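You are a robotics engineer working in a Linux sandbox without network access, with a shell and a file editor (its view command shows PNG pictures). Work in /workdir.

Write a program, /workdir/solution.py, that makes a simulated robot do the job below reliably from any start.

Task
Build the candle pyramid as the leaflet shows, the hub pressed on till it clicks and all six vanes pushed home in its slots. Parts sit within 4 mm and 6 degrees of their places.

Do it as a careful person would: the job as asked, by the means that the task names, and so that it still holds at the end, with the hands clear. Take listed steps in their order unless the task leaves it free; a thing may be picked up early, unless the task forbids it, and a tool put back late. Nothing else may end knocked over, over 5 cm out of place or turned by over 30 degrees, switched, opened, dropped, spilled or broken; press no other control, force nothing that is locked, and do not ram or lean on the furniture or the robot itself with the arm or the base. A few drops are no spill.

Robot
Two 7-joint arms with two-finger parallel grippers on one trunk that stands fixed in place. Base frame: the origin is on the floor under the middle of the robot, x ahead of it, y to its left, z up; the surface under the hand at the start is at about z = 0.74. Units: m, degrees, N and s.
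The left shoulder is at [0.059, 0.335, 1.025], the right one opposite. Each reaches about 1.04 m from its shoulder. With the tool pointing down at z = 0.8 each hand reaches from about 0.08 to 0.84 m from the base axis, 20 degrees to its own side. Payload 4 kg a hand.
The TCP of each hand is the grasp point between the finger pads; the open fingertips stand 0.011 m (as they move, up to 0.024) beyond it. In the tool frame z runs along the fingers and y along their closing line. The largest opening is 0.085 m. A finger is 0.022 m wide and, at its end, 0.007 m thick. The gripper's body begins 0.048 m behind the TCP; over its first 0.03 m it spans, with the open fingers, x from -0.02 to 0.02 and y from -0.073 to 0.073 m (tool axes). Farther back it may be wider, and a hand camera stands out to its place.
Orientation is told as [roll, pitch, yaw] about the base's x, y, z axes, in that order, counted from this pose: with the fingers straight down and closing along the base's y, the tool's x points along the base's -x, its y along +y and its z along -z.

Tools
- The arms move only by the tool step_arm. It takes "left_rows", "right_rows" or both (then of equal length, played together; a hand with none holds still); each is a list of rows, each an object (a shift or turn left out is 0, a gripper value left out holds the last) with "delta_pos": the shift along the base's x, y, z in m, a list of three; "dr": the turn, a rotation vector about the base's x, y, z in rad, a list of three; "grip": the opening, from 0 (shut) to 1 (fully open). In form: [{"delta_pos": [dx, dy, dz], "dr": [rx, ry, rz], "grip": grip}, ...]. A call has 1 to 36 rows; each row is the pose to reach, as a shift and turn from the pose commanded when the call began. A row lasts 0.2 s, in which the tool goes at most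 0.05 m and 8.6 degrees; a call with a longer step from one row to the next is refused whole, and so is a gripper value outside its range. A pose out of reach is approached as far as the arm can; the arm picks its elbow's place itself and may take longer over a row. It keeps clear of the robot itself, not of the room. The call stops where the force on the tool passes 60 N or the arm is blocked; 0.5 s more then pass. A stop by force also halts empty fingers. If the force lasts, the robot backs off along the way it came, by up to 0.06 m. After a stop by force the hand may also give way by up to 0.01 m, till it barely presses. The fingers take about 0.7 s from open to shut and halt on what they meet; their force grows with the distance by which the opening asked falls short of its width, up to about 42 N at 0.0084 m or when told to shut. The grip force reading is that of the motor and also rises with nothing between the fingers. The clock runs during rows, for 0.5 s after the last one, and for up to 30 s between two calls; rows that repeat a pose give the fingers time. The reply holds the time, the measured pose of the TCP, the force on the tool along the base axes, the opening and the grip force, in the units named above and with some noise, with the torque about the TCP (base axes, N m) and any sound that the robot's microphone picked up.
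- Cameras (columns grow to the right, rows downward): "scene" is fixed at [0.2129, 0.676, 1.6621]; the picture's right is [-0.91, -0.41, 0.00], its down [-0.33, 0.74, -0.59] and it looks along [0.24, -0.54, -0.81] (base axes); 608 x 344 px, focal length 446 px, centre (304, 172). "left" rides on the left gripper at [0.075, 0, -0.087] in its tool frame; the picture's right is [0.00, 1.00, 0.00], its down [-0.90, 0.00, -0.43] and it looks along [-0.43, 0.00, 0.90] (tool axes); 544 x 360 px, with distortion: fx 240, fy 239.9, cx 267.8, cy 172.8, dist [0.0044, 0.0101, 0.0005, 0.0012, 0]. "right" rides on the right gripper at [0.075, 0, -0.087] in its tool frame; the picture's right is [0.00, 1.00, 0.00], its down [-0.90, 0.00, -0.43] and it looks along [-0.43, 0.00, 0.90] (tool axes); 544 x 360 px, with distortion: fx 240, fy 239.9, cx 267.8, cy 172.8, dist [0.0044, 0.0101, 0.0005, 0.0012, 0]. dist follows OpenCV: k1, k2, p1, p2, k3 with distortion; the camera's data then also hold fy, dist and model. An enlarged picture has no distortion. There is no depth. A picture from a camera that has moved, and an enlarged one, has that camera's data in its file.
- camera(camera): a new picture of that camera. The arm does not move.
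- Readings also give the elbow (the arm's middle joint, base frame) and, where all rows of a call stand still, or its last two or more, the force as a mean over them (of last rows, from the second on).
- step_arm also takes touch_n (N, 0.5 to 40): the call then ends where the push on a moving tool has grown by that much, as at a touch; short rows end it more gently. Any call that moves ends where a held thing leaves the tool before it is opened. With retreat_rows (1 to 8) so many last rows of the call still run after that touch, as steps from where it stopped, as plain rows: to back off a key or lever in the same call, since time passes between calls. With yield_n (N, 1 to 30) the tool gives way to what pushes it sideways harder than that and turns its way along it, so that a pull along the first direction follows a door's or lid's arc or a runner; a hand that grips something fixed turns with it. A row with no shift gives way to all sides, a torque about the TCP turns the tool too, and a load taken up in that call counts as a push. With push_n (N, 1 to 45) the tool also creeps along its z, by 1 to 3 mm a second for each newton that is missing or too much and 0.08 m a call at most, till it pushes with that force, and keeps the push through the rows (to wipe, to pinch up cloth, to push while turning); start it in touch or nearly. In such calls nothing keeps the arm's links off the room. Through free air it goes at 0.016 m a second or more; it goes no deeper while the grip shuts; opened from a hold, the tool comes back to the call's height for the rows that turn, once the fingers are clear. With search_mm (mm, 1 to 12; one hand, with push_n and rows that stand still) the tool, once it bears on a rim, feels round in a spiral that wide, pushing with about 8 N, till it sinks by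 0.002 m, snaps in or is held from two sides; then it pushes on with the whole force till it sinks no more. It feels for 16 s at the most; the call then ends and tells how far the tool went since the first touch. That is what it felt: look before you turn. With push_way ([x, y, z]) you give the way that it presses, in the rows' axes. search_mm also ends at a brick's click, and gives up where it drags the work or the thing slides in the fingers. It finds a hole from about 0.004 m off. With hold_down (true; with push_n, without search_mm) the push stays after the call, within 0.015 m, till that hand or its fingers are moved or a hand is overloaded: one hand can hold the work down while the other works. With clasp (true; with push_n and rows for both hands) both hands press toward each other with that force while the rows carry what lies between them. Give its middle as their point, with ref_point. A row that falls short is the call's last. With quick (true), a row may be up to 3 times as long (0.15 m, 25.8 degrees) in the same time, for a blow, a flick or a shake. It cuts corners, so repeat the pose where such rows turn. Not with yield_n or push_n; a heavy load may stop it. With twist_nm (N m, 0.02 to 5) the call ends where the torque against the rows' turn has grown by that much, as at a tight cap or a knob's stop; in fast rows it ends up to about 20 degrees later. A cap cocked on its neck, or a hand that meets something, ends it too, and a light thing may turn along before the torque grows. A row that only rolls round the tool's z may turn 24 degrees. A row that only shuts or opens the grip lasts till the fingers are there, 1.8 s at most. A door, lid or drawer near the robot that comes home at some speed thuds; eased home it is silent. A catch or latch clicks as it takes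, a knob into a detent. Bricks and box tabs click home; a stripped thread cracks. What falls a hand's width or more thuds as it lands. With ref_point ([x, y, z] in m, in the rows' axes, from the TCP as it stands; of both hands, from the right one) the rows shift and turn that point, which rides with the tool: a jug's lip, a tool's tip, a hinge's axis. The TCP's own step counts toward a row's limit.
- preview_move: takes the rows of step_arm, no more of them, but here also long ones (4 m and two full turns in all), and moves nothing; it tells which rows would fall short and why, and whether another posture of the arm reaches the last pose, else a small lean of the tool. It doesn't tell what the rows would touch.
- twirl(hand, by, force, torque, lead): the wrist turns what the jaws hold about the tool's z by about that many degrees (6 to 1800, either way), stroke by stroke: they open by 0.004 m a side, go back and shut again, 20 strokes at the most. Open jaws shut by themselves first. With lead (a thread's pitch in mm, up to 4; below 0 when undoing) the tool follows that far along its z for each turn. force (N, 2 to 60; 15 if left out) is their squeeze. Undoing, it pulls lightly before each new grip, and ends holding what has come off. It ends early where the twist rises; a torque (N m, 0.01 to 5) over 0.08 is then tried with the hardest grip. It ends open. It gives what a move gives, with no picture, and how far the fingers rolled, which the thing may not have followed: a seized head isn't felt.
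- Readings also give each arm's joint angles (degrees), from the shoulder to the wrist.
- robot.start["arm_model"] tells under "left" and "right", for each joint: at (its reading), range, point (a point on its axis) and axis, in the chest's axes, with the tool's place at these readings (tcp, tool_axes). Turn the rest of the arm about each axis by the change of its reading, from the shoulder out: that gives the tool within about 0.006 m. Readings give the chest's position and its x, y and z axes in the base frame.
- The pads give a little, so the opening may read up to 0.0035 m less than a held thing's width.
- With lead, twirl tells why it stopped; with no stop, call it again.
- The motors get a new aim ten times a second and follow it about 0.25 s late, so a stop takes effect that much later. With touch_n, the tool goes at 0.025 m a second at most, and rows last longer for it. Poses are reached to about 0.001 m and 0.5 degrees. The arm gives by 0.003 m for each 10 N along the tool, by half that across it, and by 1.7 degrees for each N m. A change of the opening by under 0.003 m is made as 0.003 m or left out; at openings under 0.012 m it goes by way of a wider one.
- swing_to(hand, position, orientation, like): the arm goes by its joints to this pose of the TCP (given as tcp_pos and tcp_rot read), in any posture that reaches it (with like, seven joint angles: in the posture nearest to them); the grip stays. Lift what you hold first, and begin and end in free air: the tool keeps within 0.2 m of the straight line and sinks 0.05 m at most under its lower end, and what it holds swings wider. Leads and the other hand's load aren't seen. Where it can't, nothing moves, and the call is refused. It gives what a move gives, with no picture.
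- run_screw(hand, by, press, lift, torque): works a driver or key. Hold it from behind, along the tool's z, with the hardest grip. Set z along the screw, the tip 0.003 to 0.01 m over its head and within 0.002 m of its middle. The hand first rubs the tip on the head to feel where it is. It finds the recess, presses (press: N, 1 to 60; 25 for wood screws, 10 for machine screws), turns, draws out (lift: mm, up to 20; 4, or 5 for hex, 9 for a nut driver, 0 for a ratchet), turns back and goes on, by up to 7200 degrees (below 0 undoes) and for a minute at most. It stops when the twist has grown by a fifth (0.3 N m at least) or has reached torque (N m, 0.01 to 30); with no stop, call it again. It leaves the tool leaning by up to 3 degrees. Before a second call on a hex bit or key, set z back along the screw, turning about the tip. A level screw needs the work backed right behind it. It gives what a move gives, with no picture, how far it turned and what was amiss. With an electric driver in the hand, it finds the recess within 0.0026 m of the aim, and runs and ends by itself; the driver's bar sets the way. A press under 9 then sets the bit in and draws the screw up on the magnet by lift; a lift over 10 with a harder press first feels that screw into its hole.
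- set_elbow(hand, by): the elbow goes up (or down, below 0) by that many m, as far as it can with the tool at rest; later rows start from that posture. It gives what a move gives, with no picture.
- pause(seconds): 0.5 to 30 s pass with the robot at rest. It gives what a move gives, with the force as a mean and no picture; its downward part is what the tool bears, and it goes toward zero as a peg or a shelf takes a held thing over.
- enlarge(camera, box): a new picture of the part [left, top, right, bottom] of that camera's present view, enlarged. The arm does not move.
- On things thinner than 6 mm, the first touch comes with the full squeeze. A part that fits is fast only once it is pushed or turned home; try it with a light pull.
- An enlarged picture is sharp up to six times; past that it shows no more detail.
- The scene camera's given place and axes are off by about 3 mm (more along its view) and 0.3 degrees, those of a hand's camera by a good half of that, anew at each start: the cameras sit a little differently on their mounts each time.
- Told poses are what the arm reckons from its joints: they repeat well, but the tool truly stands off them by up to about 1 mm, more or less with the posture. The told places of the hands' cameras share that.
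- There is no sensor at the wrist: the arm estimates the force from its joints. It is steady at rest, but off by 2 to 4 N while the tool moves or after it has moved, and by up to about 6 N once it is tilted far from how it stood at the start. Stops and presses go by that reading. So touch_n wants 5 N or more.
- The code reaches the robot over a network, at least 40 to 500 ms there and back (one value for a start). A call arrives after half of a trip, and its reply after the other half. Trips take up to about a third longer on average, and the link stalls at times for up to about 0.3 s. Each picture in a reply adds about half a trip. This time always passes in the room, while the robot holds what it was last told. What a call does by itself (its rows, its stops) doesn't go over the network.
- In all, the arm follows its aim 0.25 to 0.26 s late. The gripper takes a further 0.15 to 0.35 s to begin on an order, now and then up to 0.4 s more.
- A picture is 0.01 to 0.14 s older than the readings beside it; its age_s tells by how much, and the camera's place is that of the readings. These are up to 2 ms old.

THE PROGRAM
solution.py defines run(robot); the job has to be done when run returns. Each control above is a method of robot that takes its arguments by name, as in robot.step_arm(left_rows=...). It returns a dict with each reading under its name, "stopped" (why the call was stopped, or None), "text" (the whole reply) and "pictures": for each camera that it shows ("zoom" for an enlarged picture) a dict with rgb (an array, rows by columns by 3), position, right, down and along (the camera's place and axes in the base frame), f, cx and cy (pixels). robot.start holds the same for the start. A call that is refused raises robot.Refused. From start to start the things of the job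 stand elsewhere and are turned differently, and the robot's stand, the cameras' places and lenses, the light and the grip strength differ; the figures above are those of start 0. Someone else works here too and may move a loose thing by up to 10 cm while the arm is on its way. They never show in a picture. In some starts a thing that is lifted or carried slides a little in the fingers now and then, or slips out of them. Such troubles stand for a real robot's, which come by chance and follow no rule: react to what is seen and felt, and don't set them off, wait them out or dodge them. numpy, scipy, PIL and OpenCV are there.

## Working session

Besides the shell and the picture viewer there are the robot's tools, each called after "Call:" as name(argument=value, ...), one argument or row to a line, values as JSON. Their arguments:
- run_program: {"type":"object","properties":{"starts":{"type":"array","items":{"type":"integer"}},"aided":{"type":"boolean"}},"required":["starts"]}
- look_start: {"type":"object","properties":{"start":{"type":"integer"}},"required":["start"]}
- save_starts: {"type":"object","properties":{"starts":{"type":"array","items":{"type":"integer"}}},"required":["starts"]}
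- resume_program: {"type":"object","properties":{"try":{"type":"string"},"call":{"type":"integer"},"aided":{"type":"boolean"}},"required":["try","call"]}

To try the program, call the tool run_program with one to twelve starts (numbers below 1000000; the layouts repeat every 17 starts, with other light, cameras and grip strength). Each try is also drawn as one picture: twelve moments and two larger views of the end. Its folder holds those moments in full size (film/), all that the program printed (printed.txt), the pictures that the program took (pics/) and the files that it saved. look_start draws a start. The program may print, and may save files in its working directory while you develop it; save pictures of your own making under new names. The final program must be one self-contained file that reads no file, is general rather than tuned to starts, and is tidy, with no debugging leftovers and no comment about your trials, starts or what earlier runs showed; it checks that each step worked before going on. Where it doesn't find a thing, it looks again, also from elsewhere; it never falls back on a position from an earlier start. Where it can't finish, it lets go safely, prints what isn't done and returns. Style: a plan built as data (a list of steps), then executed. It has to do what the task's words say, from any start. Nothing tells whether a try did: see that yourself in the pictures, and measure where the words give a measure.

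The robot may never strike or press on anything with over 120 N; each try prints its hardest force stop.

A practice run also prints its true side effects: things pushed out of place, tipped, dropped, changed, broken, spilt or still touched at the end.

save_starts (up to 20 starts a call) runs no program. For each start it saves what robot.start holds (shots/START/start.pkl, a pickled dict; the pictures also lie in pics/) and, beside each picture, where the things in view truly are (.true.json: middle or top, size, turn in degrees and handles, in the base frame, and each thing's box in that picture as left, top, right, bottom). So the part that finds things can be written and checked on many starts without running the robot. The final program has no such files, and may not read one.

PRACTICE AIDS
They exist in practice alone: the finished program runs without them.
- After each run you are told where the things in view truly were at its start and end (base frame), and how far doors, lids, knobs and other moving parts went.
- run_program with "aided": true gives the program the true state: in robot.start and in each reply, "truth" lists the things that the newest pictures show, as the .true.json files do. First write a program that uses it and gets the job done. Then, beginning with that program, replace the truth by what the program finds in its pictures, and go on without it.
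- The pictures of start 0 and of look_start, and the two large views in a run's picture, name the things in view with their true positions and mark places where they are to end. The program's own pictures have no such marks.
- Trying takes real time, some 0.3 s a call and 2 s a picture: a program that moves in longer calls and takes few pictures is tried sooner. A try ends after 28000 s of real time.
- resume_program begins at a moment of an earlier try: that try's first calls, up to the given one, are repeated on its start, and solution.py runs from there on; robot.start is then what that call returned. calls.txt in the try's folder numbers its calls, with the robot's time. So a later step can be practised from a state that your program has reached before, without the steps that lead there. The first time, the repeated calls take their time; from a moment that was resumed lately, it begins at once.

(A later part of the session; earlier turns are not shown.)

View /workdir/pics/m.png

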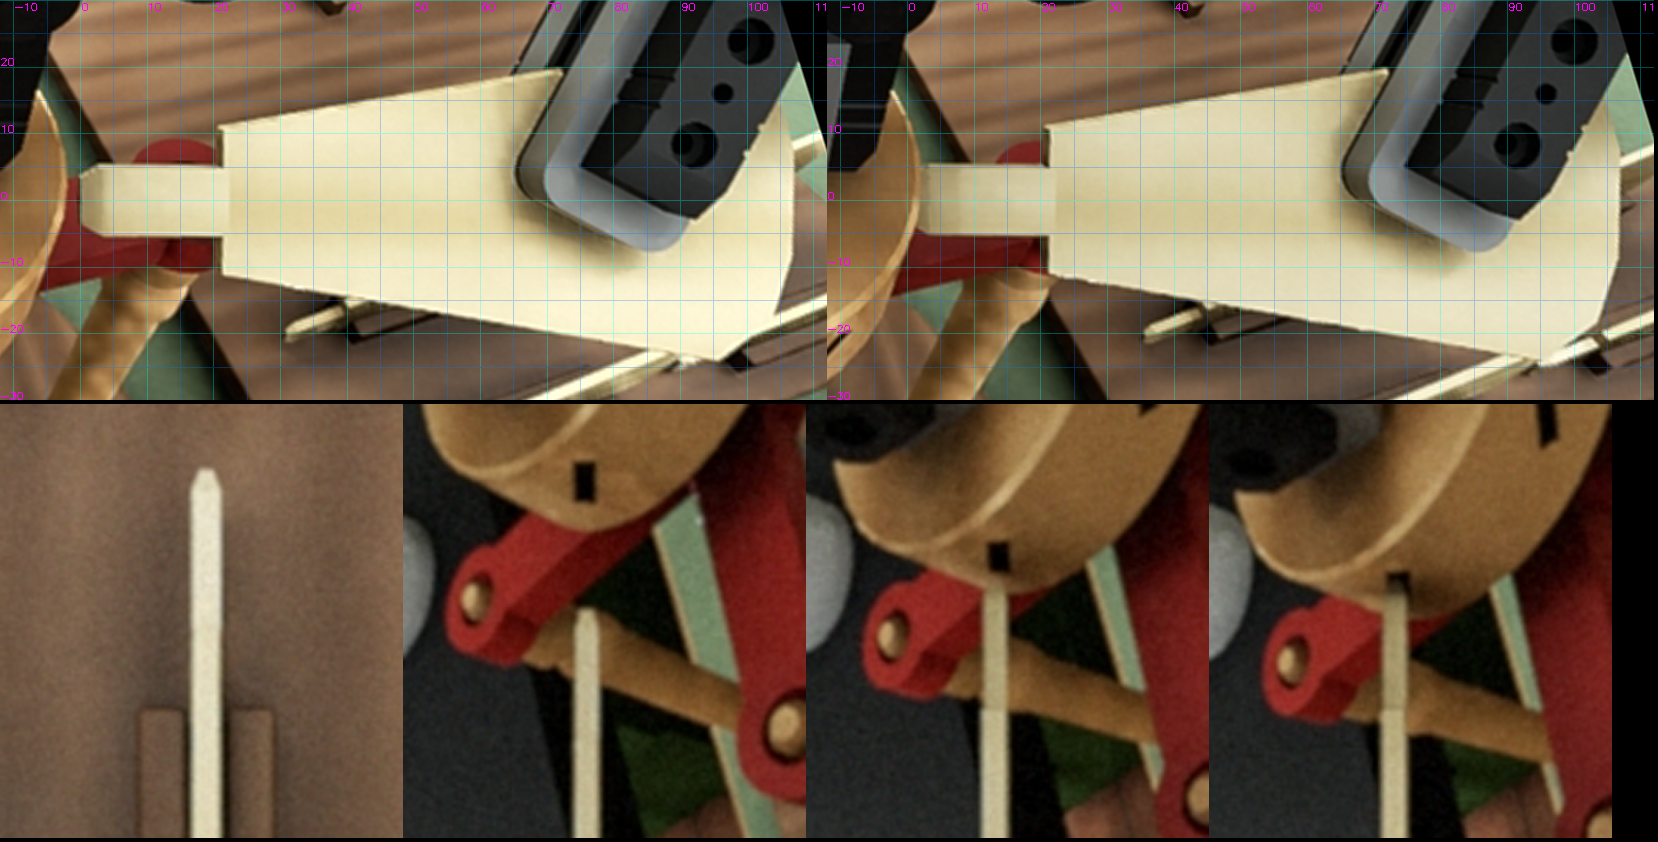

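```bash
cd /workdir && cat src/s1_geometry.py src/s2_shapes.py
```

```text
"""Builds the candle pyramid in the order of its leaflet.

Every part has a shape model. Parts are found by colour in the pictures of the hand cameras and
measured by fitting the edges of their models to enlarged pictures. Grasps and arm paths are chosen
against a collision model of all that was seen, and every step is checked by feel and by sight.
Lengths are in metres and angles in degrees, but the shape tables are in millimetres.
"""
import collections
import itertools

import cv2
import numpy as np
from scipy.spatial.distance import cdist
from scipy.spatial.transform import Rotation

MM = 0.001
TABLE = 0.74
TRAY_TOP = TABLE + 0.015
UP = np.array([0.0, 0.0, 1.0])

cv2.setNumThreads(1)


class Trouble(Exception):
    """Something did not work as it should have."""


# ---------------------------------------------------------------- poses (4 x 4 matrices)

def shift(x=0.0, y=0.0, z=0.0):
    pose = np.eye(4)
    pose[:3, 3] = x, y, z
    return pose


def spin(vector):
    """The turn by a rotation vector in radians."""
    pose = np.eye(4)
    pose[:3, :3] = cv2.Rodrigues(np.array(vector, float))[0]
    return pose


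def turn(axis, degrees):
    return spin(np.eye(3)["xyz".index(axis)] * np.radians(degrees))


def inverse(pose):
    back = np.eye(4)
    back[:3, :3] = pose[:3, :3].T
    back[:3, 3] = -pose[:3, :3].T @ pose[:3, 3]
    return back


def carry(pose, points):
    return np.asarray(points, float) @ pose[:3, :3].T + pose[:3, 3]


def unit(vectors):
    vectors = np.asarray(vectors, float)
    return vectors / np.maximum(np.linalg.norm(vectors, axis=-1, keepdims=True), 1e-12)


def length(vector):
    return float(np.linalg.norm(vector))


def angle(a, b):
    return float(np.degrees(np.arccos(np.clip(unit(a) @ unit(b), -1, 1))))


def heading(vector):
    return float(np.degrees(np.arctan2(vector[1], vector[0])))


def wrapped(degrees, period=360.0):
    return (degrees + period / 2) % period - period / 2


def between(a, b):
    """The shift and the rotation vector, in base axes, that lead from pose a to pose b."""
    return b[:3, 3] - a[:3, 3], Rotation.from_matrix(b[:3, :3] @ a[:3, :3].T).as_rotvec()


def moved(pose, by, rotation=(0, 0, 0)):
    """The pose shifted along the base axes and turned about its own origin."""
    result = pose.copy()
    result[:3, :3] = spin(rotation)[:3, :3] @ pose[:3, :3]
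    result[:3, 3] += by
    return result


def blend(a, b, share):
    by, rotation = between(a, b)
    return moved(a, by * share, rotation * share)


def aligned(pose, axis):
    """The pose turned the shortest way so that its z lies along the axis."""
    normal = np.cross(pose[:3, 2], axis)
    return moved(pose, 0.0, unit(normal) * np.radians(angle(pose[:3, 2], axis)))


def upright(x, y, z, yaw=0.0):
    return shift(x, y, z) @ turn("z", yaw)


FINGERS_DOWN = turn("y", 180)


# ---------------------------------------------------------------- solids

def ring(radius, count, first=0.0):
    return [(radius * np.cos(a), radius * np.sin(a)) for a in np.radians(first + np.arange(count) * 360 / count)]


class Lathe:
    """A turned solid about z. The profile lists (z, radius), bores are further circles on it."""

    def __init__(self, colour, profile, at=(0, 0), bores=(), smooth=()):
        self.colour = colour
        self.z, self.r = np.array(profile, float).T * MM
        self.at = np.array([*at, 0.0]) * MM
        self.middle = self.at + [0, 0, (self.z[0] + self.z[-1]) / 2]
        self.reach = float(np.hypot(self.r, self.z - self.middle[2]).max())
        self.outline = np.array([(self.z[0], 0), *zip(self.z, self.r), (self.z[-1], 0)])
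        self.run = np.diff(self.outline, axis=0)
        self.normal = unit(self.run[:, ::-1] * [-1, 1])
        bend = np.sum(self.normal[1:] * self.normal[:-1], axis=1)
        self.sharp = (bend < 0.85) & ~np.isin(np.round(self.z / MM, 3), smooth)
        self.bores = np.array(bores, float).reshape(-1, 2) * MM
        self.corners = self.at + [(x, y, z) for z, r in zip(self.z, self.r) for x, y in ring(r, 16)]

    def edges(self, eye, spacing):
        """Points and tangents of the rims and of the outline as seen from the eye."""
        ex, ey, ez = eye - self.at
        away, toward = max(np.hypot(ex, ey), 1e-6), np.arctan2(ey, ex)
        points, tangents = [], []
        for i, (z, r) in enumerate([*zip(self.z, self.r), *self.bores]):
            phi = toward + np.linspace(0, 2 * np.pi, max(12, int(2 * np.pi * r / spacing)), endpoint=False)
            if i < len(self.z):
                facing = [nz * (ez - z) + nr * (away * np.cos(phi - toward) - r) > 0
                          for nz, nr in self.normal[i:i + 2]]
                phi = phi[facing[0] | facing[1] if self.sharp[i] else facing[0] ^ facing[1]]
            points.append(np.c_[r * np.cos(phi), r * np.sin(phi), np.full(len(phi), z)])
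            tangents.append(np.c_[-np.sin(phi), np.cos(phi), np.zeros(len(phi))])
        for (z, r), (dz, dr), (nz, nr) in zip(self.outline, self.run, self.normal):
            cosine = (r - nz / nr * (ez - z)) / away if nr > 1e-6 else 2.0
            if abs(cosine) < 1:
                count = max(1, int(np.hypot(dz, dr) / spacing))
                share = (np.arange(count)[:, None] + 0.5) / count
                for phi in toward + np.arccos(cosine) * np.array([-1, 1]):
                    out = np.array([np.cos(phi), np.sin(phi), 0])
                    points.append(out * r + UP * z + share * (out * dr + UP * dz))
                    tangents.append(np.tile(unit(out * dr + UP * dz), (count, 1)))
        return np.concatenate(points) + self.at, np.concatenate(tangents)

    def hides(self, points, eye, skin):
        """Which of the points the solid hides from the eye."""
        start, ray = points - self.at, eye - points
        rise = np.where(np.abs(ray[:, 2:]) < 1e-9, 1e-9, ray[:, 2:])
        levels = np.clip(self.z, self.z[0] + 2e-4, self.z[-1] - 2e-4)
        nearest = -np.sum(start[:, :2] * ray[:, :2], axis=1) / np.maximum(np.sum(ray[:, :2] ** 2, axis=1), 1e-12)
        share = np.c_[(levels - 1e-4 - start[:, 2:]) / rise, (levels + 1e-4 - start[:, 2:]) / rise, nearest.clip(0.0021)]
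        x, y, z = (start[:, k:k + 1] + share * ray[:, k:k + 1] for k in range(3))
        inside = np.hypot(x, y) < np.interp(z, self.z, self.r, left=-1, right=-1) + skin
        return np.any(inside & (share > 0.002) & (share < 1), axis=1)

    def distance(self, points):
        local = points - self.at
        z, r = local[:, 2], np.hypot(local[:, 0], local[:, 1])
        offset = np.c_[z, r][:, None] - self.outline[:-1]
        share = np.clip(np.sum(offset * self.run, axis=2) / np.sum(self.run ** 2, axis=1), 0, 1)
        gap = np.sqrt(np.sum((offset - share[..., None] * self.run) ** 2, axis=2).min(axis=1))
        return np.where(r < np.interp(z, self.z, self.r, left=-1, right=-1), -gap, gap)

    def surface(self, spacing):
        """Evenly spread points of the surface with their normals."""
        areas = np.hypot(*self.run.T) * (self.outline[1:, 1] + self.outline[:-1, 1]) * np.pi
        count = max(8, int(areas.sum() / spacing ** 2))
        place = np.interp((np.arange(count) + 0.5) / count, np.r_[0, np.cumsum(areas)] / areas.sum(),
                          np.arange(len(self.outline)))
        piece, phi = place.astype(int), np.arange(count) * np.pi * (3 - np.sqrt(5))
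        first, last = self.outline[piece, 1], self.outline[piece + 1, 1]
        r = np.sqrt(first ** 2 + (place - piece) * (last ** 2 - first ** 2))
        z = self.outline[piece, 0] + (place - piece) * self.run[piece, 0]
        out = np.c_[np.cos(phi), np.sin(phi), np.zeros(count)]
        return (self.at + out * r[:, None] + UP * z[:, None],
                out * self.normal[piece, 1:] + UP * self.normal[piece, :1])


class Prism:
    """A convex polygon, listed anticlockwise, drawn out between two heights in a frame of its own."""

    def __init__(self, colour, polygon, heights, frame=np.eye(4)):
        self.colour = colour
        polygon, (low, high) = np.array(polygon, float) * MM, np.array(heights, float) * MM
        n = len(polygon)
        self.corners = carry(frame, np.r_[np.c_[polygon, np.full(n, low)], np.c_[polygon, np.full(n, high)]])
        side = np.roll(polygon, -1, axis=0) - polygon
        self.normal = np.r_[unit(np.c_[side[:, 1], -side[:, 0], np.zeros(n)]), [-UP, UP]] @ frame[:3, :3].T
        self.level = np.sum(self.normal * self.corners[[*range(n), 0, n]], axis=1)
        self.faces = [[i, (i + 1) % n, (i + 1) % n + n, i + n] for i in range(n)]
        self.faces += [list(range(n)), list(range(n, 2 * n))]
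        self.lines = [line for i in range(n) for line in (
            (i, (i + 1) % n, i, n), (i + n, (i + 1) % n + n, i, n + 1), (i, i + n, i, (i - 1) % n))]
        self.middle = (self.corners.min(axis=0) + self.corners.max(axis=0)) / 2
        self.reach = float(np.linalg.norm(self.corners - self.middle, axis=1).max())

    def edges(self, eye, spacing):
        facing = self.normal @ eye > self.level
        points, tangents = [np.zeros((0, 3))], [np.zeros((0, 3))]
        for a, b, one, other in self.lines:
            sharp = self.normal[one] @ self.normal[other] < 0.5
            if facing[one] != facing[other] or (sharp and facing[one]):
                run = self.corners[b] - self.corners[a]
                count = max(1, int(length(run) / spacing))
                points.append(self.corners[a] + (np.arange(count)[:, None] + 0.5) / count * run)
                tangents.append(np.tile(unit(run), (count, 1)))
        return np.concatenate(points), np.concatenate(tangents)

    def hides(self, points, eye, skin):
        room, rate = self.level + skin - points @ self.normal.T, (eye - points) @ self.normal.T
        share = room / np.where(np.abs(rate) < 1e-12, 1e-12, rate)
        enter = np.where(rate < 0, share, 0.002).max(axis=1)
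        return np.maximum(enter, 0.002) < np.minimum(np.where(rate >= 0, share, 1).min(axis=1), 1)

    def distance(self, points):
        return (points @ self.normal.T - self.level).max(axis=1)

    def surface(self, spacing):
        points, normals = [], []
        for face, normal in zip(self.faces, self.normal):
            for k in range(1, len(face) - 1):
                a, b, c = self.corners[[face[0], face[k], face[k + 1]]]
                count = int(round(length(np.cross(b - a, c - a)) / 2 / spacing ** 2))
                out = np.sqrt((np.arange(count)[:, None] + 0.5) / max(count, 1))
                across = (np.arange(count)[:, None] * 0.618 + 0.5) % 1
                points.append(a + out * (b - a + across * (c - b)))
                normals.append(np.tile(normal, (count, 1)))
        return np.concatenate(points), np.concatenate(normals)


def block(colour, x, y, z, frame=np.eye(4)):
    return Prism(colour, [(x[0], y[0]), (x[1], y[0]), (x[1], y[1]), (x[0], y[1])], z, frame)


class Shape:
    """Solids that make up one thing. Marks are flat figures on it that give edges alone.

    The first `plain` solids hide what lies behind them, but their own edges are left out.
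    """

    def __init__(self, solids, marks=(), plain=0):
        self.solids, self.marks, self.plain = solids, marks, plain
        self.corners = np.concatenate([solid.corners for solid in solids])
        self.middle = (self.corners.min(axis=0) + self.corners.max(axis=0)) / 2
        self.reach = float(np.linalg.norm(self.corners - self.middle, axis=1).max())
        self.samples = {}

    def edges(self, eye, spacing):
        """The points and tangents of the edges that the thing itself leaves in view."""
        found = [(*solid.edges(eye, spacing), solid) for solid in (*self.solids[self.plain:], *self.marks)]
        points, tangents = (np.concatenate([part[k] for part in found]) for k in range(2))
        inward = np.concatenate([np.sign(part[2].middle[2] - part[0][:, 2]) for part in found])
        owner = np.concatenate([np.full(len(part[0]), i) for i, part in enumerate(found, self.plain)])
        seen = ~self.hides(points, eye, -2e-4)
        for i, solid in enumerate(self.solids if len(self.solids) > 1 else ()):
            check = seen & (owner != i) & (owner < len(self.solids))
            seen[check] = solid.distance(points[check] + 4e-4 * inward[check, None] * UP) > -1e-4
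        return points[seen], tangents[seen]

    def hides(self, points, eye, skin):
        hidden, sight = np.zeros(len(points), bool), unit(points - eye)
        for solid in self.solids:
            offset = solid.middle - eye
            near = ~hidden & (offset @ offset - (sight @ offset) ** 2 < (solid.reach + abs(skin)) ** 2)
            if near.any():
                hidden[near] = solid.hides(points[near], eye, skin)
        return hidden

    def distance(self, points):
        return np.min([solid.distance(points) for solid in self.solids], axis=0)

    def surface(self, spacing):
        """Points, normals and colours of the outer surface."""
        if spacing not in self.samples:
            found = [(*solid.surface(spacing), solid.colour) for solid in self.solids]
            points, normals = (np.concatenate([part[k] for part in found]) for k in range(2))
            colours = np.concatenate([np.full(len(part[0]), part[2], dtype=object) for part in found])
            outer = self.distance(points + 2e-4 * normals) > 0
            self.samples[spacing] = points[outer], normals[outer], colours[outer]
        return self.samples[spacing]


# ---------------------------------------------------------------- the parts of the kit

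def mirrored(half):
    return [(x, -y) for x, y in half] + half[::-1]


def socket(colour, low, high, radius, mouth, at):
    return Lathe(colour, [(low, radius), (high, radius)], at, bores=[(high, mouth)])


def slot_frame(index):
    """A slot of the hub: x points out of it and y along its slanted width."""
    return turn("z", 60 * index) @ shift(HUB_RADIUS * MM, 0, SLOT_HEIGHT * MM) @ turn("x", SLOT_SLANT)


BASE_TOP, BEARING_TOP, POST_SOCKET_TOP, CUP_TOP = 16.0, 36.0, 30.0, 34.0
POST_CIRCLE, CUP_CIRCLE, FIGURE_CIRCLE = 68.0, 89.0, 30.0
DISC_LOW, DISC_TOP, FIGURE_SOCKET_TOP, SHAFT_TOP = 18.0, 24.0, 34.0, 208.5
HUB_RADIUS, HUB_TOP, KNOB_TOP, SLOT_HEIGHT, SLOT_SLANT = 31.2, 22.2, 48.5, 12.8, 45.0
PEG, TENON, TANG, POST_LENGTH, CROSS_TOP = 9.0, 12.0, 20.0, 176.0, 11.0
POST_ROW, VANE_RACKS = (-96, -32, 32, 96), list(itertools.product((-31, -156), (-97, -144, -191)))
SKEP_COILS = (15, 15, 14.8, 14.4, 13.8, 12.8, 11.3, 8.8)
POST_END = [(0, 2.2), (3, 4), (TENON, 4), (TENON, 8.5), (26, 8.5), (29, 6.2), (36, 8.5), (40, 8.5), (47, 7)]

SHAPES = {
    "base": Shape(
        [Lathe("wood", [(0, 110), (BASE_TOP - 3, 110), (BASE_TOP, 108.4)]),
         socket("brass", BASE_TOP, BEARING_TOP, 11, 4.3, (0, 0))]
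        + [socket("beech", BASE_TOP, POST_SOCKET_TOP, 11.5, 5.5, at) for at in ring(POST_CIRCLE, 4)]
        + [Lathe("brass", [(BASE_TOP, 15.6), (BASE_TOP + 2, 15.6), (BASE_TOP + 2, 10.2), (CUP_TOP, 10.2)], at,
                 bores=[(CUP_TOP, 8.3)]) for at in ring(CUP_CIRCLE, 4, 45)]),
    "turntable": Shape(
        [Lathe("fir", [(DISC_LOW, 49.7), (DISC_TOP, 49.7)]),
         Lathe("steel", [(0, 1.6), (2, 2.95), (SHAFT_TOP - 2, 2.95), (SHAFT_TOP, 1.6)])]
        + [socket("fir", DISC_TOP, FIGURE_SOCKET_TOP, 11, 4.25, at) for at in ring(FIGURE_CIRCLE, 2)]),
    "tree": Shape(
        [Lathe("leaf", [(33, 7), (40, 14), (49, 16), (59, 13), (65, 4)], smooth=(40, 49, 59, 65)),
         Lathe("bark", [(PEG, 7), (33, 7)]),
         Lathe("beech", [(0, 2), (1.5, 3), (PEG, 3)])]),
    "skep": Shape(
        [Lathe("straw", [(PEG + 4.375 * (k + half), radius * share) for k, radius in enumerate(SKEP_COILS)
                         for half, share in ((0, 1), (0.5, 0.92))][:-2] + [(39.6, 8.8), (44, 4)]),
         Lathe("beech", [(0, 2), (1.5, 3), (PEG, 3)])]),
    "post": Shape([Lathe("beech", POST_END + [(POST_LENGTH - z, r) for z, r in POST_END[::-1]])]),
    "candle": Shape([Lathe("wax", [(0, 5.7), (1.7, 7), (63, 7), (70, 2.5)], smooth=(63,))]),
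    "cross": Shape(
        [block("red", (-59, 59), (-8, 8), (0, CROSS_TOP), turn("z", yaw)) for yaw in (0, 90)]
        + [Lathe("red", [(0, 15), (CROSS_TOP, 15)], bores=[(CROSS_TOP, 6), (0, 6)])]
        + [Lathe("red", [(0, 11.5), (CROSS_TOP, 11.5)], at, bores=[(CROSS_TOP, 6.2), (0, 6.2)])
           for at in ring(POST_CIRCLE, 4)]),
    "hub": Shape(
        [Lathe("maple", [(0, HUB_RADIUS - 1), (1, HUB_RADIUS), (HUB_TOP - 1, HUB_RADIUS), (HUB_TOP, HUB_RADIUS - 1)],
               bores=[(0, 4.3)], smooth=(0, HUB_TOP)),
         Lathe("red", [(HUB_TOP, 8.9), (38, 8.9), (44.3, 5.8), (KNOB_TOP, 1.1)], smooth=(38, 44.3, KNOB_TOP))],
        [block("slot", (-0.2, -0.1), (-5.3, 5.3), (-1.65, 1.65), slot_frame(k)) for k in range(6)]),
    "vane": Shape(
        [Prism("veneer", mirrored([(TANG, 11), (95, 24), (103.5, 18), (107, 7.5)]), (-1.5, 1.5)),
         Prism("veneer", mirrored([(0, 2.5), (3, 5), (TANG + 1, 5)]), (-1.5, 1.5))]),
    "post tray": Shape(
        [block("wood", (-135, 135), (-130, 167), (-15, 0))]
        + [Lathe("wood", [(0, radius), (height, radius)], (x, y)) for x, y, radius, height in
           [(x, 0, 11.5, 13) for x in POST_ROW] + [(x, -85, 12, 9) for x in POST_ROW]
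           + [(-71, 104, 16.5, 17), (29, 104, 10, 10), (99, 104, 10, 10)]]),
    "vane tray": Shape(
        [block("wood", (-175, 92), (-210, 88), (-15, 0))]
        + [block("wood", (x - 3.5, x + 3.5), (-14, 14), (0, 10)) for x in (-35, 35)]
        + [block("wood", (x + 24, x + 94), (y + side - 2.5, y + side + 2.5), (0, 9))
           for x, y in VANE_RACKS for side in (-4.5, 4.5)]),
    "leaflet": Shape([Prism("paper", [(0, 0), (200, 0), (148.5, 257)], (-210, 210), turn("x", 90))]),
}

# The leaflet is told by its white margin and the table round it.
LEAFLET_FACE = turn("y", -60)
LEAFLET_MARGIN = Shape(
    [block("paper", (0, 20), (-210, 210), (0, 0.1), LEAFLET_FACE), block("table", (-25, 0), (-235, 235), (0, 0.1))]
    + [block("paper", (20, 200), y, (0, 0.1), LEAFLET_FACE) for y in ((-210, -190), (190, 210))]
    + [block("table", (0, 120), y, (0, 0.1), LEAFLET_FACE) for y in ((-235, -210), (210, 235))])

# What each tray keeps, and where.
KEPT = {
    "post tray": [("post", shift(x * MM, 0, MM)) for x in POST_ROW]
    + [("candle", shift(x * MM, -85 * MM, 0)) for x in POST_ROW],
    "vane tray": [("cross", shift(0, 0, 10 * MM))]
    + [("vane", shift(x * MM, y * MM, 7.5 * MM) @ turn("y", -9.8) @ turn("x", 90)) for x, y in VANE_RACKS],
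}

# The tilts about y at which a loose part comes to rest.
RESTS = {"turntable": (0, 18, 36, 105), "tree": (0, 78), "skep": (0, 98), "post": (0, 90), "candle": (0, 90),
         "cross": (0,), "hub": (0, 90, 135), "vane": (0,)}

# Round parts whose sockets or slots show how they are turned, and after how many degrees these repeat.
TURNS = {kind: (Shape(SHAPES[kind].solids, SHAPES[kind].marks, plain=2), period)
         for kind, period in (("turntable", 180), ("hub", 60))}


# ---------------------------------------------------------------- the hand, in the tool's frame

WIDEST = 0.085


def fingertip(opening):
    """How far the fingertips stand beyond the TCP."""
    return np.sqrt(0.0575 ** 2 - (opening / 2 - 0.0057) ** 2) - 0.033


def hand_shape(opening):
    """The fingers and the palm, as far as the hand's own camera sees them."""
    y, z = opening / 2 / MM, fingertip(opening) / MM
    sides = [[(y, z - 38), (y + 7, z - 38), (y + 7, z), (y, z)],
             [(y + 7, z - 38), (y + 14, z - 38), (y + 14, z - 8), (y + 7, z - 4)],
             [(7, -78), (20, -84), (y + 13, z - 52), (y + 13, z - 38), (y + 1, z - 38)],
             [(25, -88), (66, -88), (y + 32, z - 52), (y + 13, z - 38), (y + 8, z - 50)]]
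    side_view = turn("z", 90) @ turn("x", 90)
    solids = [block("hand", (-32, 32), (-40, 40), (-140, -70)), block("hand", (-21, 21), (-18, 18), (-70, -56))]
    for yaw in (0, 180):
        for polygon, half in zip(sides, (11, 8, 20, 14)):
            solids.append(Prism("hand", polygon, (-half, half), turn("z", yaw) @ side_view))
    return Shape(solids)
```

```bash
cd /workdir && cat src/s3_fit.py src/s4_search.py
```

```text
# ---------------------------------------------------------------- measuring by edges

MOUNTING = [1.5, 1.5, 2.5], [0.2, 0.2, 0.2]
POSTURE_ERROR = 0.5 * MM


class Thing:
    """Something on the table: its kind, its pose, what carries it, and whether it has been built in."""

    def __init__(self, kind, pose, shape=None, host=None):
        self.kind, self.pose, self.shape, self.host = kind, pose, shape or SHAPES[kind], host
        self.built, self.sure = False, True

    def middle(self):
        return carry(self.pose, self.shape.middle)

    def corners(self):
        return carry(self.pose, self.shape.corners)


def camera_pose(picture):
    axes = np.column_stack([picture[name] for name in ("right", "down", "along")])
    return moved(np.eye(4), picture["position"], Rotation.from_matrix(axes).as_rotvec())


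def hidden(points, eye, things):
    """Which of the points lie behind one of the things."""
    behind, sight = np.zeros(len(points), bool), unit(points - eye)
    for thing in things:
        offset = thing.middle() - eye
        near = ~behind & (offset @ offset - (sight @ offset) ** 2 < thing.shape.reach ** 2)
        if near.any():
            back, skin = inverse(thing.pose), 4e-4 * (thing.kind == "hand")
            behind[near] = thing.shape.hides(carry(back, points[near] - sight[near] * 0.002), carry(back, eye), skin)
    return behind


class View:
    """An enlarged picture together with the camera that took it and the hand that carried that."""

    def __init__(self, picture, side, correction, tool, opening):
        self.told = camera_pose(picture)
        self.camera = self.told @ correction
        self.f, self.centre = picture["f"], np.array([picture["cx"], picture["cy"]]) - 0.5
        self.rgb = np.asarray(picture["rgb"], np.uint8)
        self.size = np.array(self.rgb.shape[1::-1])
        self.side, self.opening, self.hand = side, opening, Thing("hand", tool, hand_shape(opening))

    def project(self, points):
        """The pixels and the depths of points of the base frame."""
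        local = (points - self.camera[:3, 3]) @ self.camera[:3, :3]
        depth = np.maximum(local[..., 2], 1e-3)
        return self.centre + self.f * local[..., :2] / depth[..., None], depth

    def on_level(self, pixels, z):
        """Where the rays of the pixels meet a level."""
        rays = np.c_[(pixels - self.centre) / self.f, np.ones(len(pixels))] @ self.camera[:3, :3].T
        return self.camera[:3, 3] + rays * ((z - self.camera[2, 3]) / np.minimum(rays[:, 2:], -1e-3))

    def contains(self, pixels, border):
        return np.all((pixels >= border) & (pixels <= self.size - 1 - border), axis=-1)


def sample(image, pixels):
    flat = pixels.reshape(-1, pixels.shape[-2], 2).astype(np.float32)
    values = cv2.remap(image, flat, None, cv2.INTER_LINEAR, borderMode=cv2.BORDER_REPLICATE)
    return values.reshape(pixels.shape[:-1] + image.shape[2:])


class Scan:
    """The edge strengths that a view shows across the edges of a shape, within some reach of them."""

    STEPS = 16

    def __init__(self, view, shape, pose, others, reach):
        eye = carry(inverse(pose), view.camera[:3, 3])
        pixel = length(eye - shape.middle) / view.f
        local, tangents = shape.edges(eye, max(5 * pixel, shape.reach / 45))
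        points, tangents = carry(pose, local), tangents @ pose[:3, :3].T
        pixels, depth = view.project(points)
        along = view.project(points + 1e-4 * tangents)[0] - pixels
        keep = view.contains(pixels, 3) & (np.linalg.norm(along, axis=1) * depth / view.f > 2e-5)
        keep[keep] = ~hidden(points[keep], view.camera[:3, 3], [view.hand, *others])
        self.points, self.pixels, depth, along = points[keep], pixels[keep], depth[keep], unit(along[keep])
        self.across = along[:, ::-1] * [-1, 1]
        flat = (self.pixels - view.centre) / view.f
        self.normals = np.c_[self.across, -np.sum(self.across * flat, axis=1)] @ view.camera[:3, :3].T
        stride = np.maximum(reach / self.STEPS * view.f / depth, 0.4)
        self.step = stride * depth / view.f
        self.strength = np.zeros((len(depth), 2 * self.STEPS + 1), np.float32)
        if len(depth):
            blur = max(0.8, 0.6 * float(np.median(stride)))
            image = cv2.GaussianBlur(np.log(view.rgb.astype(np.float32) + 25), (0, 0), blur)
            offsets = np.arange(-self.STEPS, self.STEPS + 1) * stride[:, None]
            line = self.pixels[:, None] + offsets[..., None] * self.across[:, None]
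            half = (blur * self.across)[:, None]
            change = sum(sample(image, line + k * along[:, None] + half) - sample(image, line + k * along[:, None] - half)
                         for k in (-2, 0, 2)) / 3
            grey = change.mean(axis=2, keepdims=True)
            self.strength = np.sqrt(grey[..., 0] ** 2 + 4 * np.mean((change - grey) ** 2, axis=2))
            self.strength *= view.contains(line, 1)

    def peaks(self):
        """For each step of each line the offset of the edge that is there, and its worth from 0 to 1."""
        before, here, after = self.strength[:, :-2], self.strength[:, 1:-1], self.strength[:, 2:]
        fine = 0.5 * (before - after) / np.minimum(before - 2 * here + after, -1e-9)
        offsets = (np.arange(1 - self.STEPS, self.STEPS) + np.clip(fine, -0.5, 0.5)) * self.step[:, None]
        worth = np.maximum(here - 0.025, 0)
        return offsets, np.where((here >= before) & (here > after), worth / (worth + 0.08), 0)


class Match:
    """The result of a fit: the pose, the share of its edges that were seen, and how sure it is."""

    def __init__(self, pose, quality, count, covariance):
        self.pose, self.quality, self.count, self.covariance = pose, quality, count, covariance


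def freedom(shifts, turns, frame=np.eye(4)):
    """How a pose may err: by shifts (mm) along and turns (degrees) about the axes of a frame.

    The columns are the twists about the base's origin for one standard deviation of each.
    """
    axes, origin = frame[:3, :3], frame[:3, 3]
    sliding = np.r_[axes * np.array(shifts) * MM, np.zeros((3, 3))]
    turning = np.r_[np.cross(origin, axes.T).T, axes] * np.radians(turns)
    return np.c_[sliding, turning]


def twisted(pose, twist, centre):
    """The pose after a twist about the base's origin, carried out about a point near the thing."""
    return shift(*(centre + twist[:3] + np.cross(twist[3:], centre))) @ spin(twist[3:]) @ shift(*-centre) @ pose


def best_guess(scans, slopes, rng):
    """The errors, in standard deviations, that put the most edges of a model on edges of the pictures."""
    offsets, worth = (np.concatenate(part) for part in zip(*(scan.peaks() for scan in scans)))
    step = np.concatenate([scan.step for scan in scans])
    chosen = rng.permutation(len(step))[:260]
    offsets, worth, step, slopes = offsets[chosen], worth[chosen], step[chosen], slopes[chosen]
    grid = np.arange(-4 * Scan.STEPS, 4 * Scan.STEPS + 1) / 2
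    apart = (grid[None, :, None] - (offsets / step[:, None])[:, None]).astype(np.float32) ** 2
    rows, tries = np.arange(len(step)), rng.normal(size=(900, slopes.shape[1])) * 1.3
    for width in (2.5, 1.8, 1.3, 1.0, 0.7):
        table = np.max(worth[:, None].astype(np.float32) * np.exp(-apart / (2 * width ** 2)), axis=2)
        index = np.clip(np.rint(2 * (tries @ slopes.T) / step + 4 * Scan.STEPS), 0, len(grid) - 1).astype(int)
        score = table[rows, index].mean(axis=1) - 0.002 * np.sum(tries ** 2, axis=1)
        elite = tries[np.argsort(-score)[:40]]
        spread = elite[rng.integers(40, size=600)] - elite[rng.integers(40, size=600)]
        tries = np.r_[elite, elite[rng.integers(12, size=600)] + 0.5 * spread]
    return elite[0]


def edge_equations(scans, slopes, error, width):
    """The distance from each model edge to its likeliest picture edge, with a weight."""
    offsets, worth = (np.concatenate(part) for part in zip(*(scan.peaks() for scan in scans)))
    step = np.concatenate([scan.step for scan in scans])
    width = np.maximum(width, 1.5 * step)
    misses = offsets - (slopes @ error)[:, None]
    likely = worth / (1 + (misses / width[:, None]) ** 2) ** 2
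    rows, best = np.arange(len(step)), likely.argmax(axis=1)
    return misses[rows, best], likely[rows, best], width


def fit(shape, pose, views, loose, others=(), reach=0.005):
    """Fits the edges of a shape to the views, starting at a pose that may err as `loose` says.

    Among several views each may be off a little by itself, as the arm's posture makes it.
    """
    count, start, centre = loose.shape[1], pose, carry(pose, shape.middle)
    own = np.split(np.eye(3 * len(views)) * POSTURE_ERROR * (len(views) > 1), len(views))
    total, rng = np.zeros(count + 3 * len(views)), np.random.default_rng(0)
    for stage, span in enumerate([reach] * (reach > 0.0035) + [min(reach, 0.003), 0.0012]):
        scans = [Scan(view, shape, moved(pose, off @ total[count:]), others, span) for view, off in zip(views, own)]
        slopes = np.concatenate([np.c_[np.c_[scan.normals, np.cross(scan.points, scan.normals)] @ loose, scan.normals @ off]
                                 for scan, off in zip(scans, own)])
        if len(slopes) < 15:
            return Match(start, 0.0, len(slopes), loose @ loose.T)
        error = np.zeros_like(total)
        if stage == 0:
            error[:count] = best_guess(scans, slopes[:, :count], rng)
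        for width in span * np.array([0.25, 0.25, 0.18, 0.18, 0.14, 0.14]):
            misses, weights, widths = edge_equations(scans, slopes, error, width)
            trust = weights / widths ** 2 * min(1.0, 60 / len(slopes))
            information = slopes.T @ (slopes * trust[:, None]) + np.eye(len(total))
            error += np.linalg.solve(information, slopes.T @ (trust * misses) - (total + error))
        total += error
        pose = twisted(start, loose @ total[:count], centre)
    covariance = loose @ np.linalg.inv(information)[:count, :count] @ loose.T
    return Match(pose, float(np.mean(np.minimum(weights / 0.5, 1))), len(slopes), covariance)


def mounting_errors(base, views):
    """The base's pose and each camera's error on its mount, from views of the base per hand."""
    errors = {side: np.eye(4) for side in views}
    for reach in (0.007, 0.003):
        information, pull = np.eye(6 + 6 * len(views)), np.zeros(6 + 6 * len(views))
        standing = freedom([5, 5, 1], [0.1, 0.1, 2], base)
        for k, side in enumerate(views):
            own = slice(6 + 6 * k, 12 + 6 * k)
            so_far = np.concatenate(between(np.eye(4), errors[side]))
            pull[own] = -so_far / np.diag(freedom(*MOUNTING))
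            for view in views[side]:
                view.camera = view.told @ errors[side]
                match = fit(SHAPES["base"], base, [view], freedom([2.5] * 3, [0.6, 0.6, 1], base), reach=reach)
                if match.quality > 0.3:
                    by, rotation = between(base, match.pose)
                    slopes = np.zeros((6, len(pull)))
                    slopes[:, :6] = standing
                    slopes[:, own] = -freedom(*MOUNTING, view.camera)
                    posture = freedom([0.3] * 3, [0.03] * 3, view.camera)
                    trust = slopes.T @ np.linalg.inv(match.covariance + posture @ posture.T)
                    information += trust @ slopes
                    pull += trust @ np.r_[by - np.cross(rotation, base[:3, 3]), rotation]
        solution = np.linalg.solve(information, pull).reshape(-1, 6)
        base = twisted(base, standing @ solution[0], base[:3, 3])
        for side, error in zip(views, solution[1:]):
            errors[side] = errors[side] @ moved(np.eye(4), *np.split(freedom(*MOUNTING) @ error, 2))
    for side in views:
        for view in views[side]:
            view.camera = view.told @ errors[side]
    return base, errors


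# ---------------------------------------------------------------- finding by colour

# Mean and spread of hue (from yellow toward red), chroma and log brightness, once the table is a standard green.
TABLE_GREEN = np.array([125.0, 145.0, 105.0])
COLOURS = {
    "table": ((-23.5, 0.34, 4.95), (4.5, 0.045, 0.28)),
    "wood": ((40.5, 0.44, 4.55), (4.5, 0.07, 0.36)),
    "paper": ((0.0, 0.05, 5.45), (60.0, 0.06, 0.2)),
    "red": ((79.0, 0.88, 4.3), (4.5, 0.18, 0.4)),
    "wax": ((18.0, 1.0, 5.0), (4.0, 0.22, 0.4)),
    "brass": ((16.0, 0.75, 5.0), (7.0, 0.35, 0.45)),
    "beech": ((27.0, 0.55, 5.0), (4.0, 0.16, 0.37)),
    "maple": ((24.0, 0.48, 5.1), (4.0, 0.12, 0.35)),
    "veneer": ((17.0, 0.28, 5.15), (5.5, 0.16, 0.4)),
    "straw": ((14.0, 0.8, 5.2), (3.5, 0.13, 0.3)),
    "leaf": ((-24.0, 0.87, 5.0), (6.0, 0.14, 0.35)),
    "fir": ((-42.0, 0.62, 4.55), (4.0, 0.13, 0.3)),
}


def white_balance(views):
    """The gains that turn the table in these views into the standard green."""
    pixels = np.concatenate([view.rgb[::4, ::4].reshape(-1, 3) for view in views]).astype(float)
    green = (pixels[:, 1] ** 2 > 1.25 * pixels[:, 0] * pixels[:, 2]) & (pixels[:, 1] > np.maximum(pixels[:, 0], 60))
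    return TABLE_GREEN / np.median(pixels[green], axis=0) if green.sum() > 100 else np.ones(3)


def covered(view, things):
    """The pixels that the hand and the things take up, apart from the dark wood that parts lie on."""
    mask = np.zeros(view.rgb.shape[:2], np.uint8)
    for thing in [view.hand, *things]:
        for solid in thing.shape.solids:
            pixels, depth = view.project(carry(thing.pose, solid.corners))
            if solid.colour != "wood" and (depth > 0.01).sum() > 2:
                cv2.fillConvexPoly(mask, cv2.convexHull(np.rint(pixels[depth > 0.01]).astype(np.int32)), 1)
    return cv2.dilate(mask, np.ones((5, 5), np.uint8)) > 0


def evidence(view, gains, colours, things):
    """Per colour a map from -1 (something else) over 0 (hidden, or a known thing) to 1, framed by zeros."""
    logs = np.log(cv2.GaussianBlur(view.rgb, (0, 0), 0.7).astype(np.float32) * gains.astype(np.float32) + 10)
    redness, yellowness = logs[..., 0] - logs[..., 1], logs[..., 1] - logs[..., 2]
    features = np.degrees(np.arctan2(redness, yellowness)), np.hypot(redness, yellowness), logs[..., 1]

    def likelihood(colour):
        return sum(-0.5 * ((feature - mean) / spread) ** 2 - float(np.log(spread))
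                   for feature, mean, spread in zip(features, *COLOURS[colour]))

    ground = {name: likelihood(name) for name in ("table", "wood")}
    seen, maps = ~covered(view, things), []
    for colour in colours:
        rival = np.max([value for name, value in ground.items() if name != colour], axis=0).clip(-4.0)
        maps.append(np.pad(np.clip((likelihood(colour) - rival) / 2, -1, 1) * seen, 1))
    return np.maximum(maps, np.max(maps, axis=0).clip(None, 0)).astype(np.float32)


class Pattern:
    """The coloured surface of one or more shapes, as a few weighted points."""

    def __init__(self, members, rng):
        found = [(shape.surface(min(0.008, shape.reach / 14)), pose) for shape, pose in members]
        points = np.concatenate([carry(pose, part[0]) for part, pose in found])
        normals = np.concatenate([part[1] @ pose[:3, :3].T for part, pose in found])
        colours = np.concatenate([part[2] for part, _ in found])
        self.colours = [name for name in COLOURS if np.sum(colours == name) > 12]
        groups = [rng.permutation(np.flatnonzero(colours == name))[:200 // len(self.colours)] for name in self.colours]
        chosen = np.concatenate(groups)
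        self.points, self.normals = points[chosen].astype(np.float32), normals[chosen].astype(np.float32)
        self.colour = np.repeat(np.arange(len(groups)), [len(group) for group in groups])

    def scores(self, poses, views, maps, every=1):
        """For each pose how much of the views bears it out, above all in its weakest colour."""
        points, normals, colour = self.points[::every], self.normals[::every], self.colour[::every]
        weights, total = np.eye(len(self.colours), dtype=np.float32)[colour], 0.0
        for view, table in zip(views, maps):
            seen = (inverse(view.camera) @ poses).astype(np.float32)
            place = [seen[:, k, :3] @ points.T + seen[:, k, 3:] for k in range(3)]
            depth = np.maximum(place[2], 0.05)
            area = -sum(place[k] * (seen[:, k, :3] @ normals.T) for k in range(3)) / depth ** 3
            u, v = (np.clip(flat / depth * float(view.f) + float(centre) + 1.5, 0, size + 1).astype(np.int32)
                    for flat, centre, size in zip(place, view.centre, view.size))
            total = total + (table[colour, v, u] * area.clip(0)) @ weights * (view.camera[2, 3] - TABLE) ** 2
        total = total / weights.sum(axis=0)
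        return 2 * (total.min(axis=1) + total.mean(axis=1))


def spins(vectors):
    poses = np.tile(np.eye(4), (len(vectors), 1, 1))
    poses[:, :3, :3] = Rotation.from_rotvec(vectors).as_matrix()
    return poses


def search(kind, views, gains, known):
    """Poses at which the colours of the views suggest a thing of this kind, with their scores, best first."""
    rng, shape, loose = np.random.default_rng(len(views)), SHAPES[kind], kind in RESTS
    look = LEAFLET_MARGIN if kind == "leaflet" else shape
    pattern = Pattern([(look, np.eye(4))] + [(SHAPES[name], pose) for name, pose in KEPT.get(kind, ())], rng)
    maps = [evidence(view, gains[view.side], pattern.colours, known) for view in views]

    def settled(poses, lift):
        lowest = (poses[:, 2, :3] @ shape.corners.T).min(axis=1) + poses[:, 2, 3]
        poses[:, 2, 3] += TABLE + np.clip(lift(lowest - TABLE), 0, (TRAY_TOP - TABLE + MM) * loose) - lowest
        return poses

    # Each guess puts a point of the pattern on the ray of a pixel that has its colour.
    guesses = []
    for view, table in zip(views, maps):
        for colour in range(len(pattern.colours)):
            pixels = np.argwhere(table[colour] > 0.5)[:, ::-1] - 1
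            count = min(len(pixels), 5000 // len(views) // len(pattern.colours))
            if count:
                tilts, yaws, rolls = np.radians(rng.choice(RESTS.get(kind, (0,)), count)), *rng.uniform(0, 7, (2, count))
                poses = spins(yaws[:, None] * UP) @ spins(tilts[:, None] * [0, 1, 0]) @ spins(rolls[:, None] * UP)
                poses = settled(poses, lambda height: rng.choice([0, TRAY_TOP - TABLE], len(height)))
                anchors = pattern.points[rng.choice(np.flatnonzero(pattern.colour == colour), count)]
                anchors = (poses[:, :3, :3] @ anchors[..., None])[..., 0] + poses[:, :3, 3]
                poses[:, :3, 3] += view.on_level(pixels[rng.choice(len(pixels), count)], anchors[:, 2:]) - anchors
                guesses.append(poses[on_table(poses[:, :3, 3])])
    if not sum(len(poses) for poses in guesses):
        return []
    poses = np.concatenate(guesses)
    poses = poses[np.argsort(-pattern.scores(poses, views, maps, every=4))[:32]]

    # Each of the best guesses then climbs by itself.
    for size in np.geomspace(1.0, 0.08, 16):
        draws = rng.normal(size=(len(poses), 10, 6)) * size * (np.arange(10) > 0)[:, None]
        draws = (draws * (rng.random(draws.shape) < 0.6)).reshape(-1, 6)
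        children = np.repeat(poses, 10, axis=0)
        middles = children[:, :3, :3] @ shape.middle + children[:, :3, 3]
        children = spins(draws[:, 3:] * [0.2 * loose, 0.2 * loose, 0.35]) @ children
        children[:, :3, 3] = middles - children[:, :3, :3] @ shape.middle + draws[:, :3] * min(0.25 * shape.reach, 0.03)
        children = settled(children, lambda height: height)
        scores = (pattern.scores(children, views, maps) * on_table(middles)).reshape(-1, 10)
        poses, scores = children[10 * np.arange(len(poses)) + scores.argmax(axis=1)], scores.max(axis=1)
        if size < 0.4:
            order = np.argsort(-scores)[:16]
            poses, scores = poses[order], scores[order]
    return [(pose, score) for pose, score in zip(poses, scores) if score > max(0.3, 0.7 * scores[0])]


def on_table(points):
    return (points[..., 0] > 0.2) & (points[..., 0] < 0.92) & (np.abs(points[..., 1]) < 0.69)


def standing(pose, shape, level):
    """The pose raised or lowered till its lowest point is at that level."""
    return moved(pose, UP * (level - carry(pose, shape.corners)[:, 2].min()))


def fit_turned(kind, pose, views, loose, others, reach):
    """A fit that also tries all turns of a part with sockets or slots, and takes the nearest of those alike."""
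    match = fit(SHAPES[kind], pose, views, loose(pose), others, reach)
    if kind not in TURNS:
        return match
    marks, period = TURNS[kind]
    tries = [match.pose @ turn("z", yaw) for yaw in np.arange(-period / 2, period / 2, 7.5)]
    best = max((fit(marks, pose, views, freedom([0.3] * 3, [0.1, 0.1, 3], pose), others, 0.003) for pose in tries),
               key=lambda match: match.quality * min(match.count, 60))
    return fit(SHAPES[kind], best.pose, views, freedom([0.5] * 3, [0.5] * 3, best.pose), others, 0.002)


def identify(kind, guesses, views, others):
    """The best edge fit of a loose part near the guessed poses, in any of the ways it can rest."""
    shape = SHAPES[kind]

    def loose(pose):
        return freedom([3] * 3, [5] * 3, pose @ shift(*shape.middle))

    tries = []
    for pose in guesses:
        if all(angle(pose[:3, 2], other[:3, 2]) > 8 or length(pose[:3, 3] - other[:3, 3]) > 0.005 for other in tries):
            tries.append(pose)
    tries, middle = tries[:5], carry(guesses[0], shape.middle)
    sight = sum(unit(view.camera[:3, 3] - middle) for view in views)
    for tilt, level in itertools.product(RESTS[kind], (TABLE, TRAY_TOP)) if shape.reach < 0.05 else ():
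        for yaw in range(0, 360, 24 if tilt else 360):
            pose = standing(turn("z", yaw) @ turn("y", tilt), shape, level)
            offset = middle - carry(pose, shape.middle)
            tries.append(moved(pose, offset - sight * offset[2] / sight[2]))
    best = max((fit(shape, pose, views, loose(pose), others, 0.008) for pose in tries), key=lambda match: match.quality)
    return fit_turned(kind, best.pose, views, loose, others, 0.005)
```

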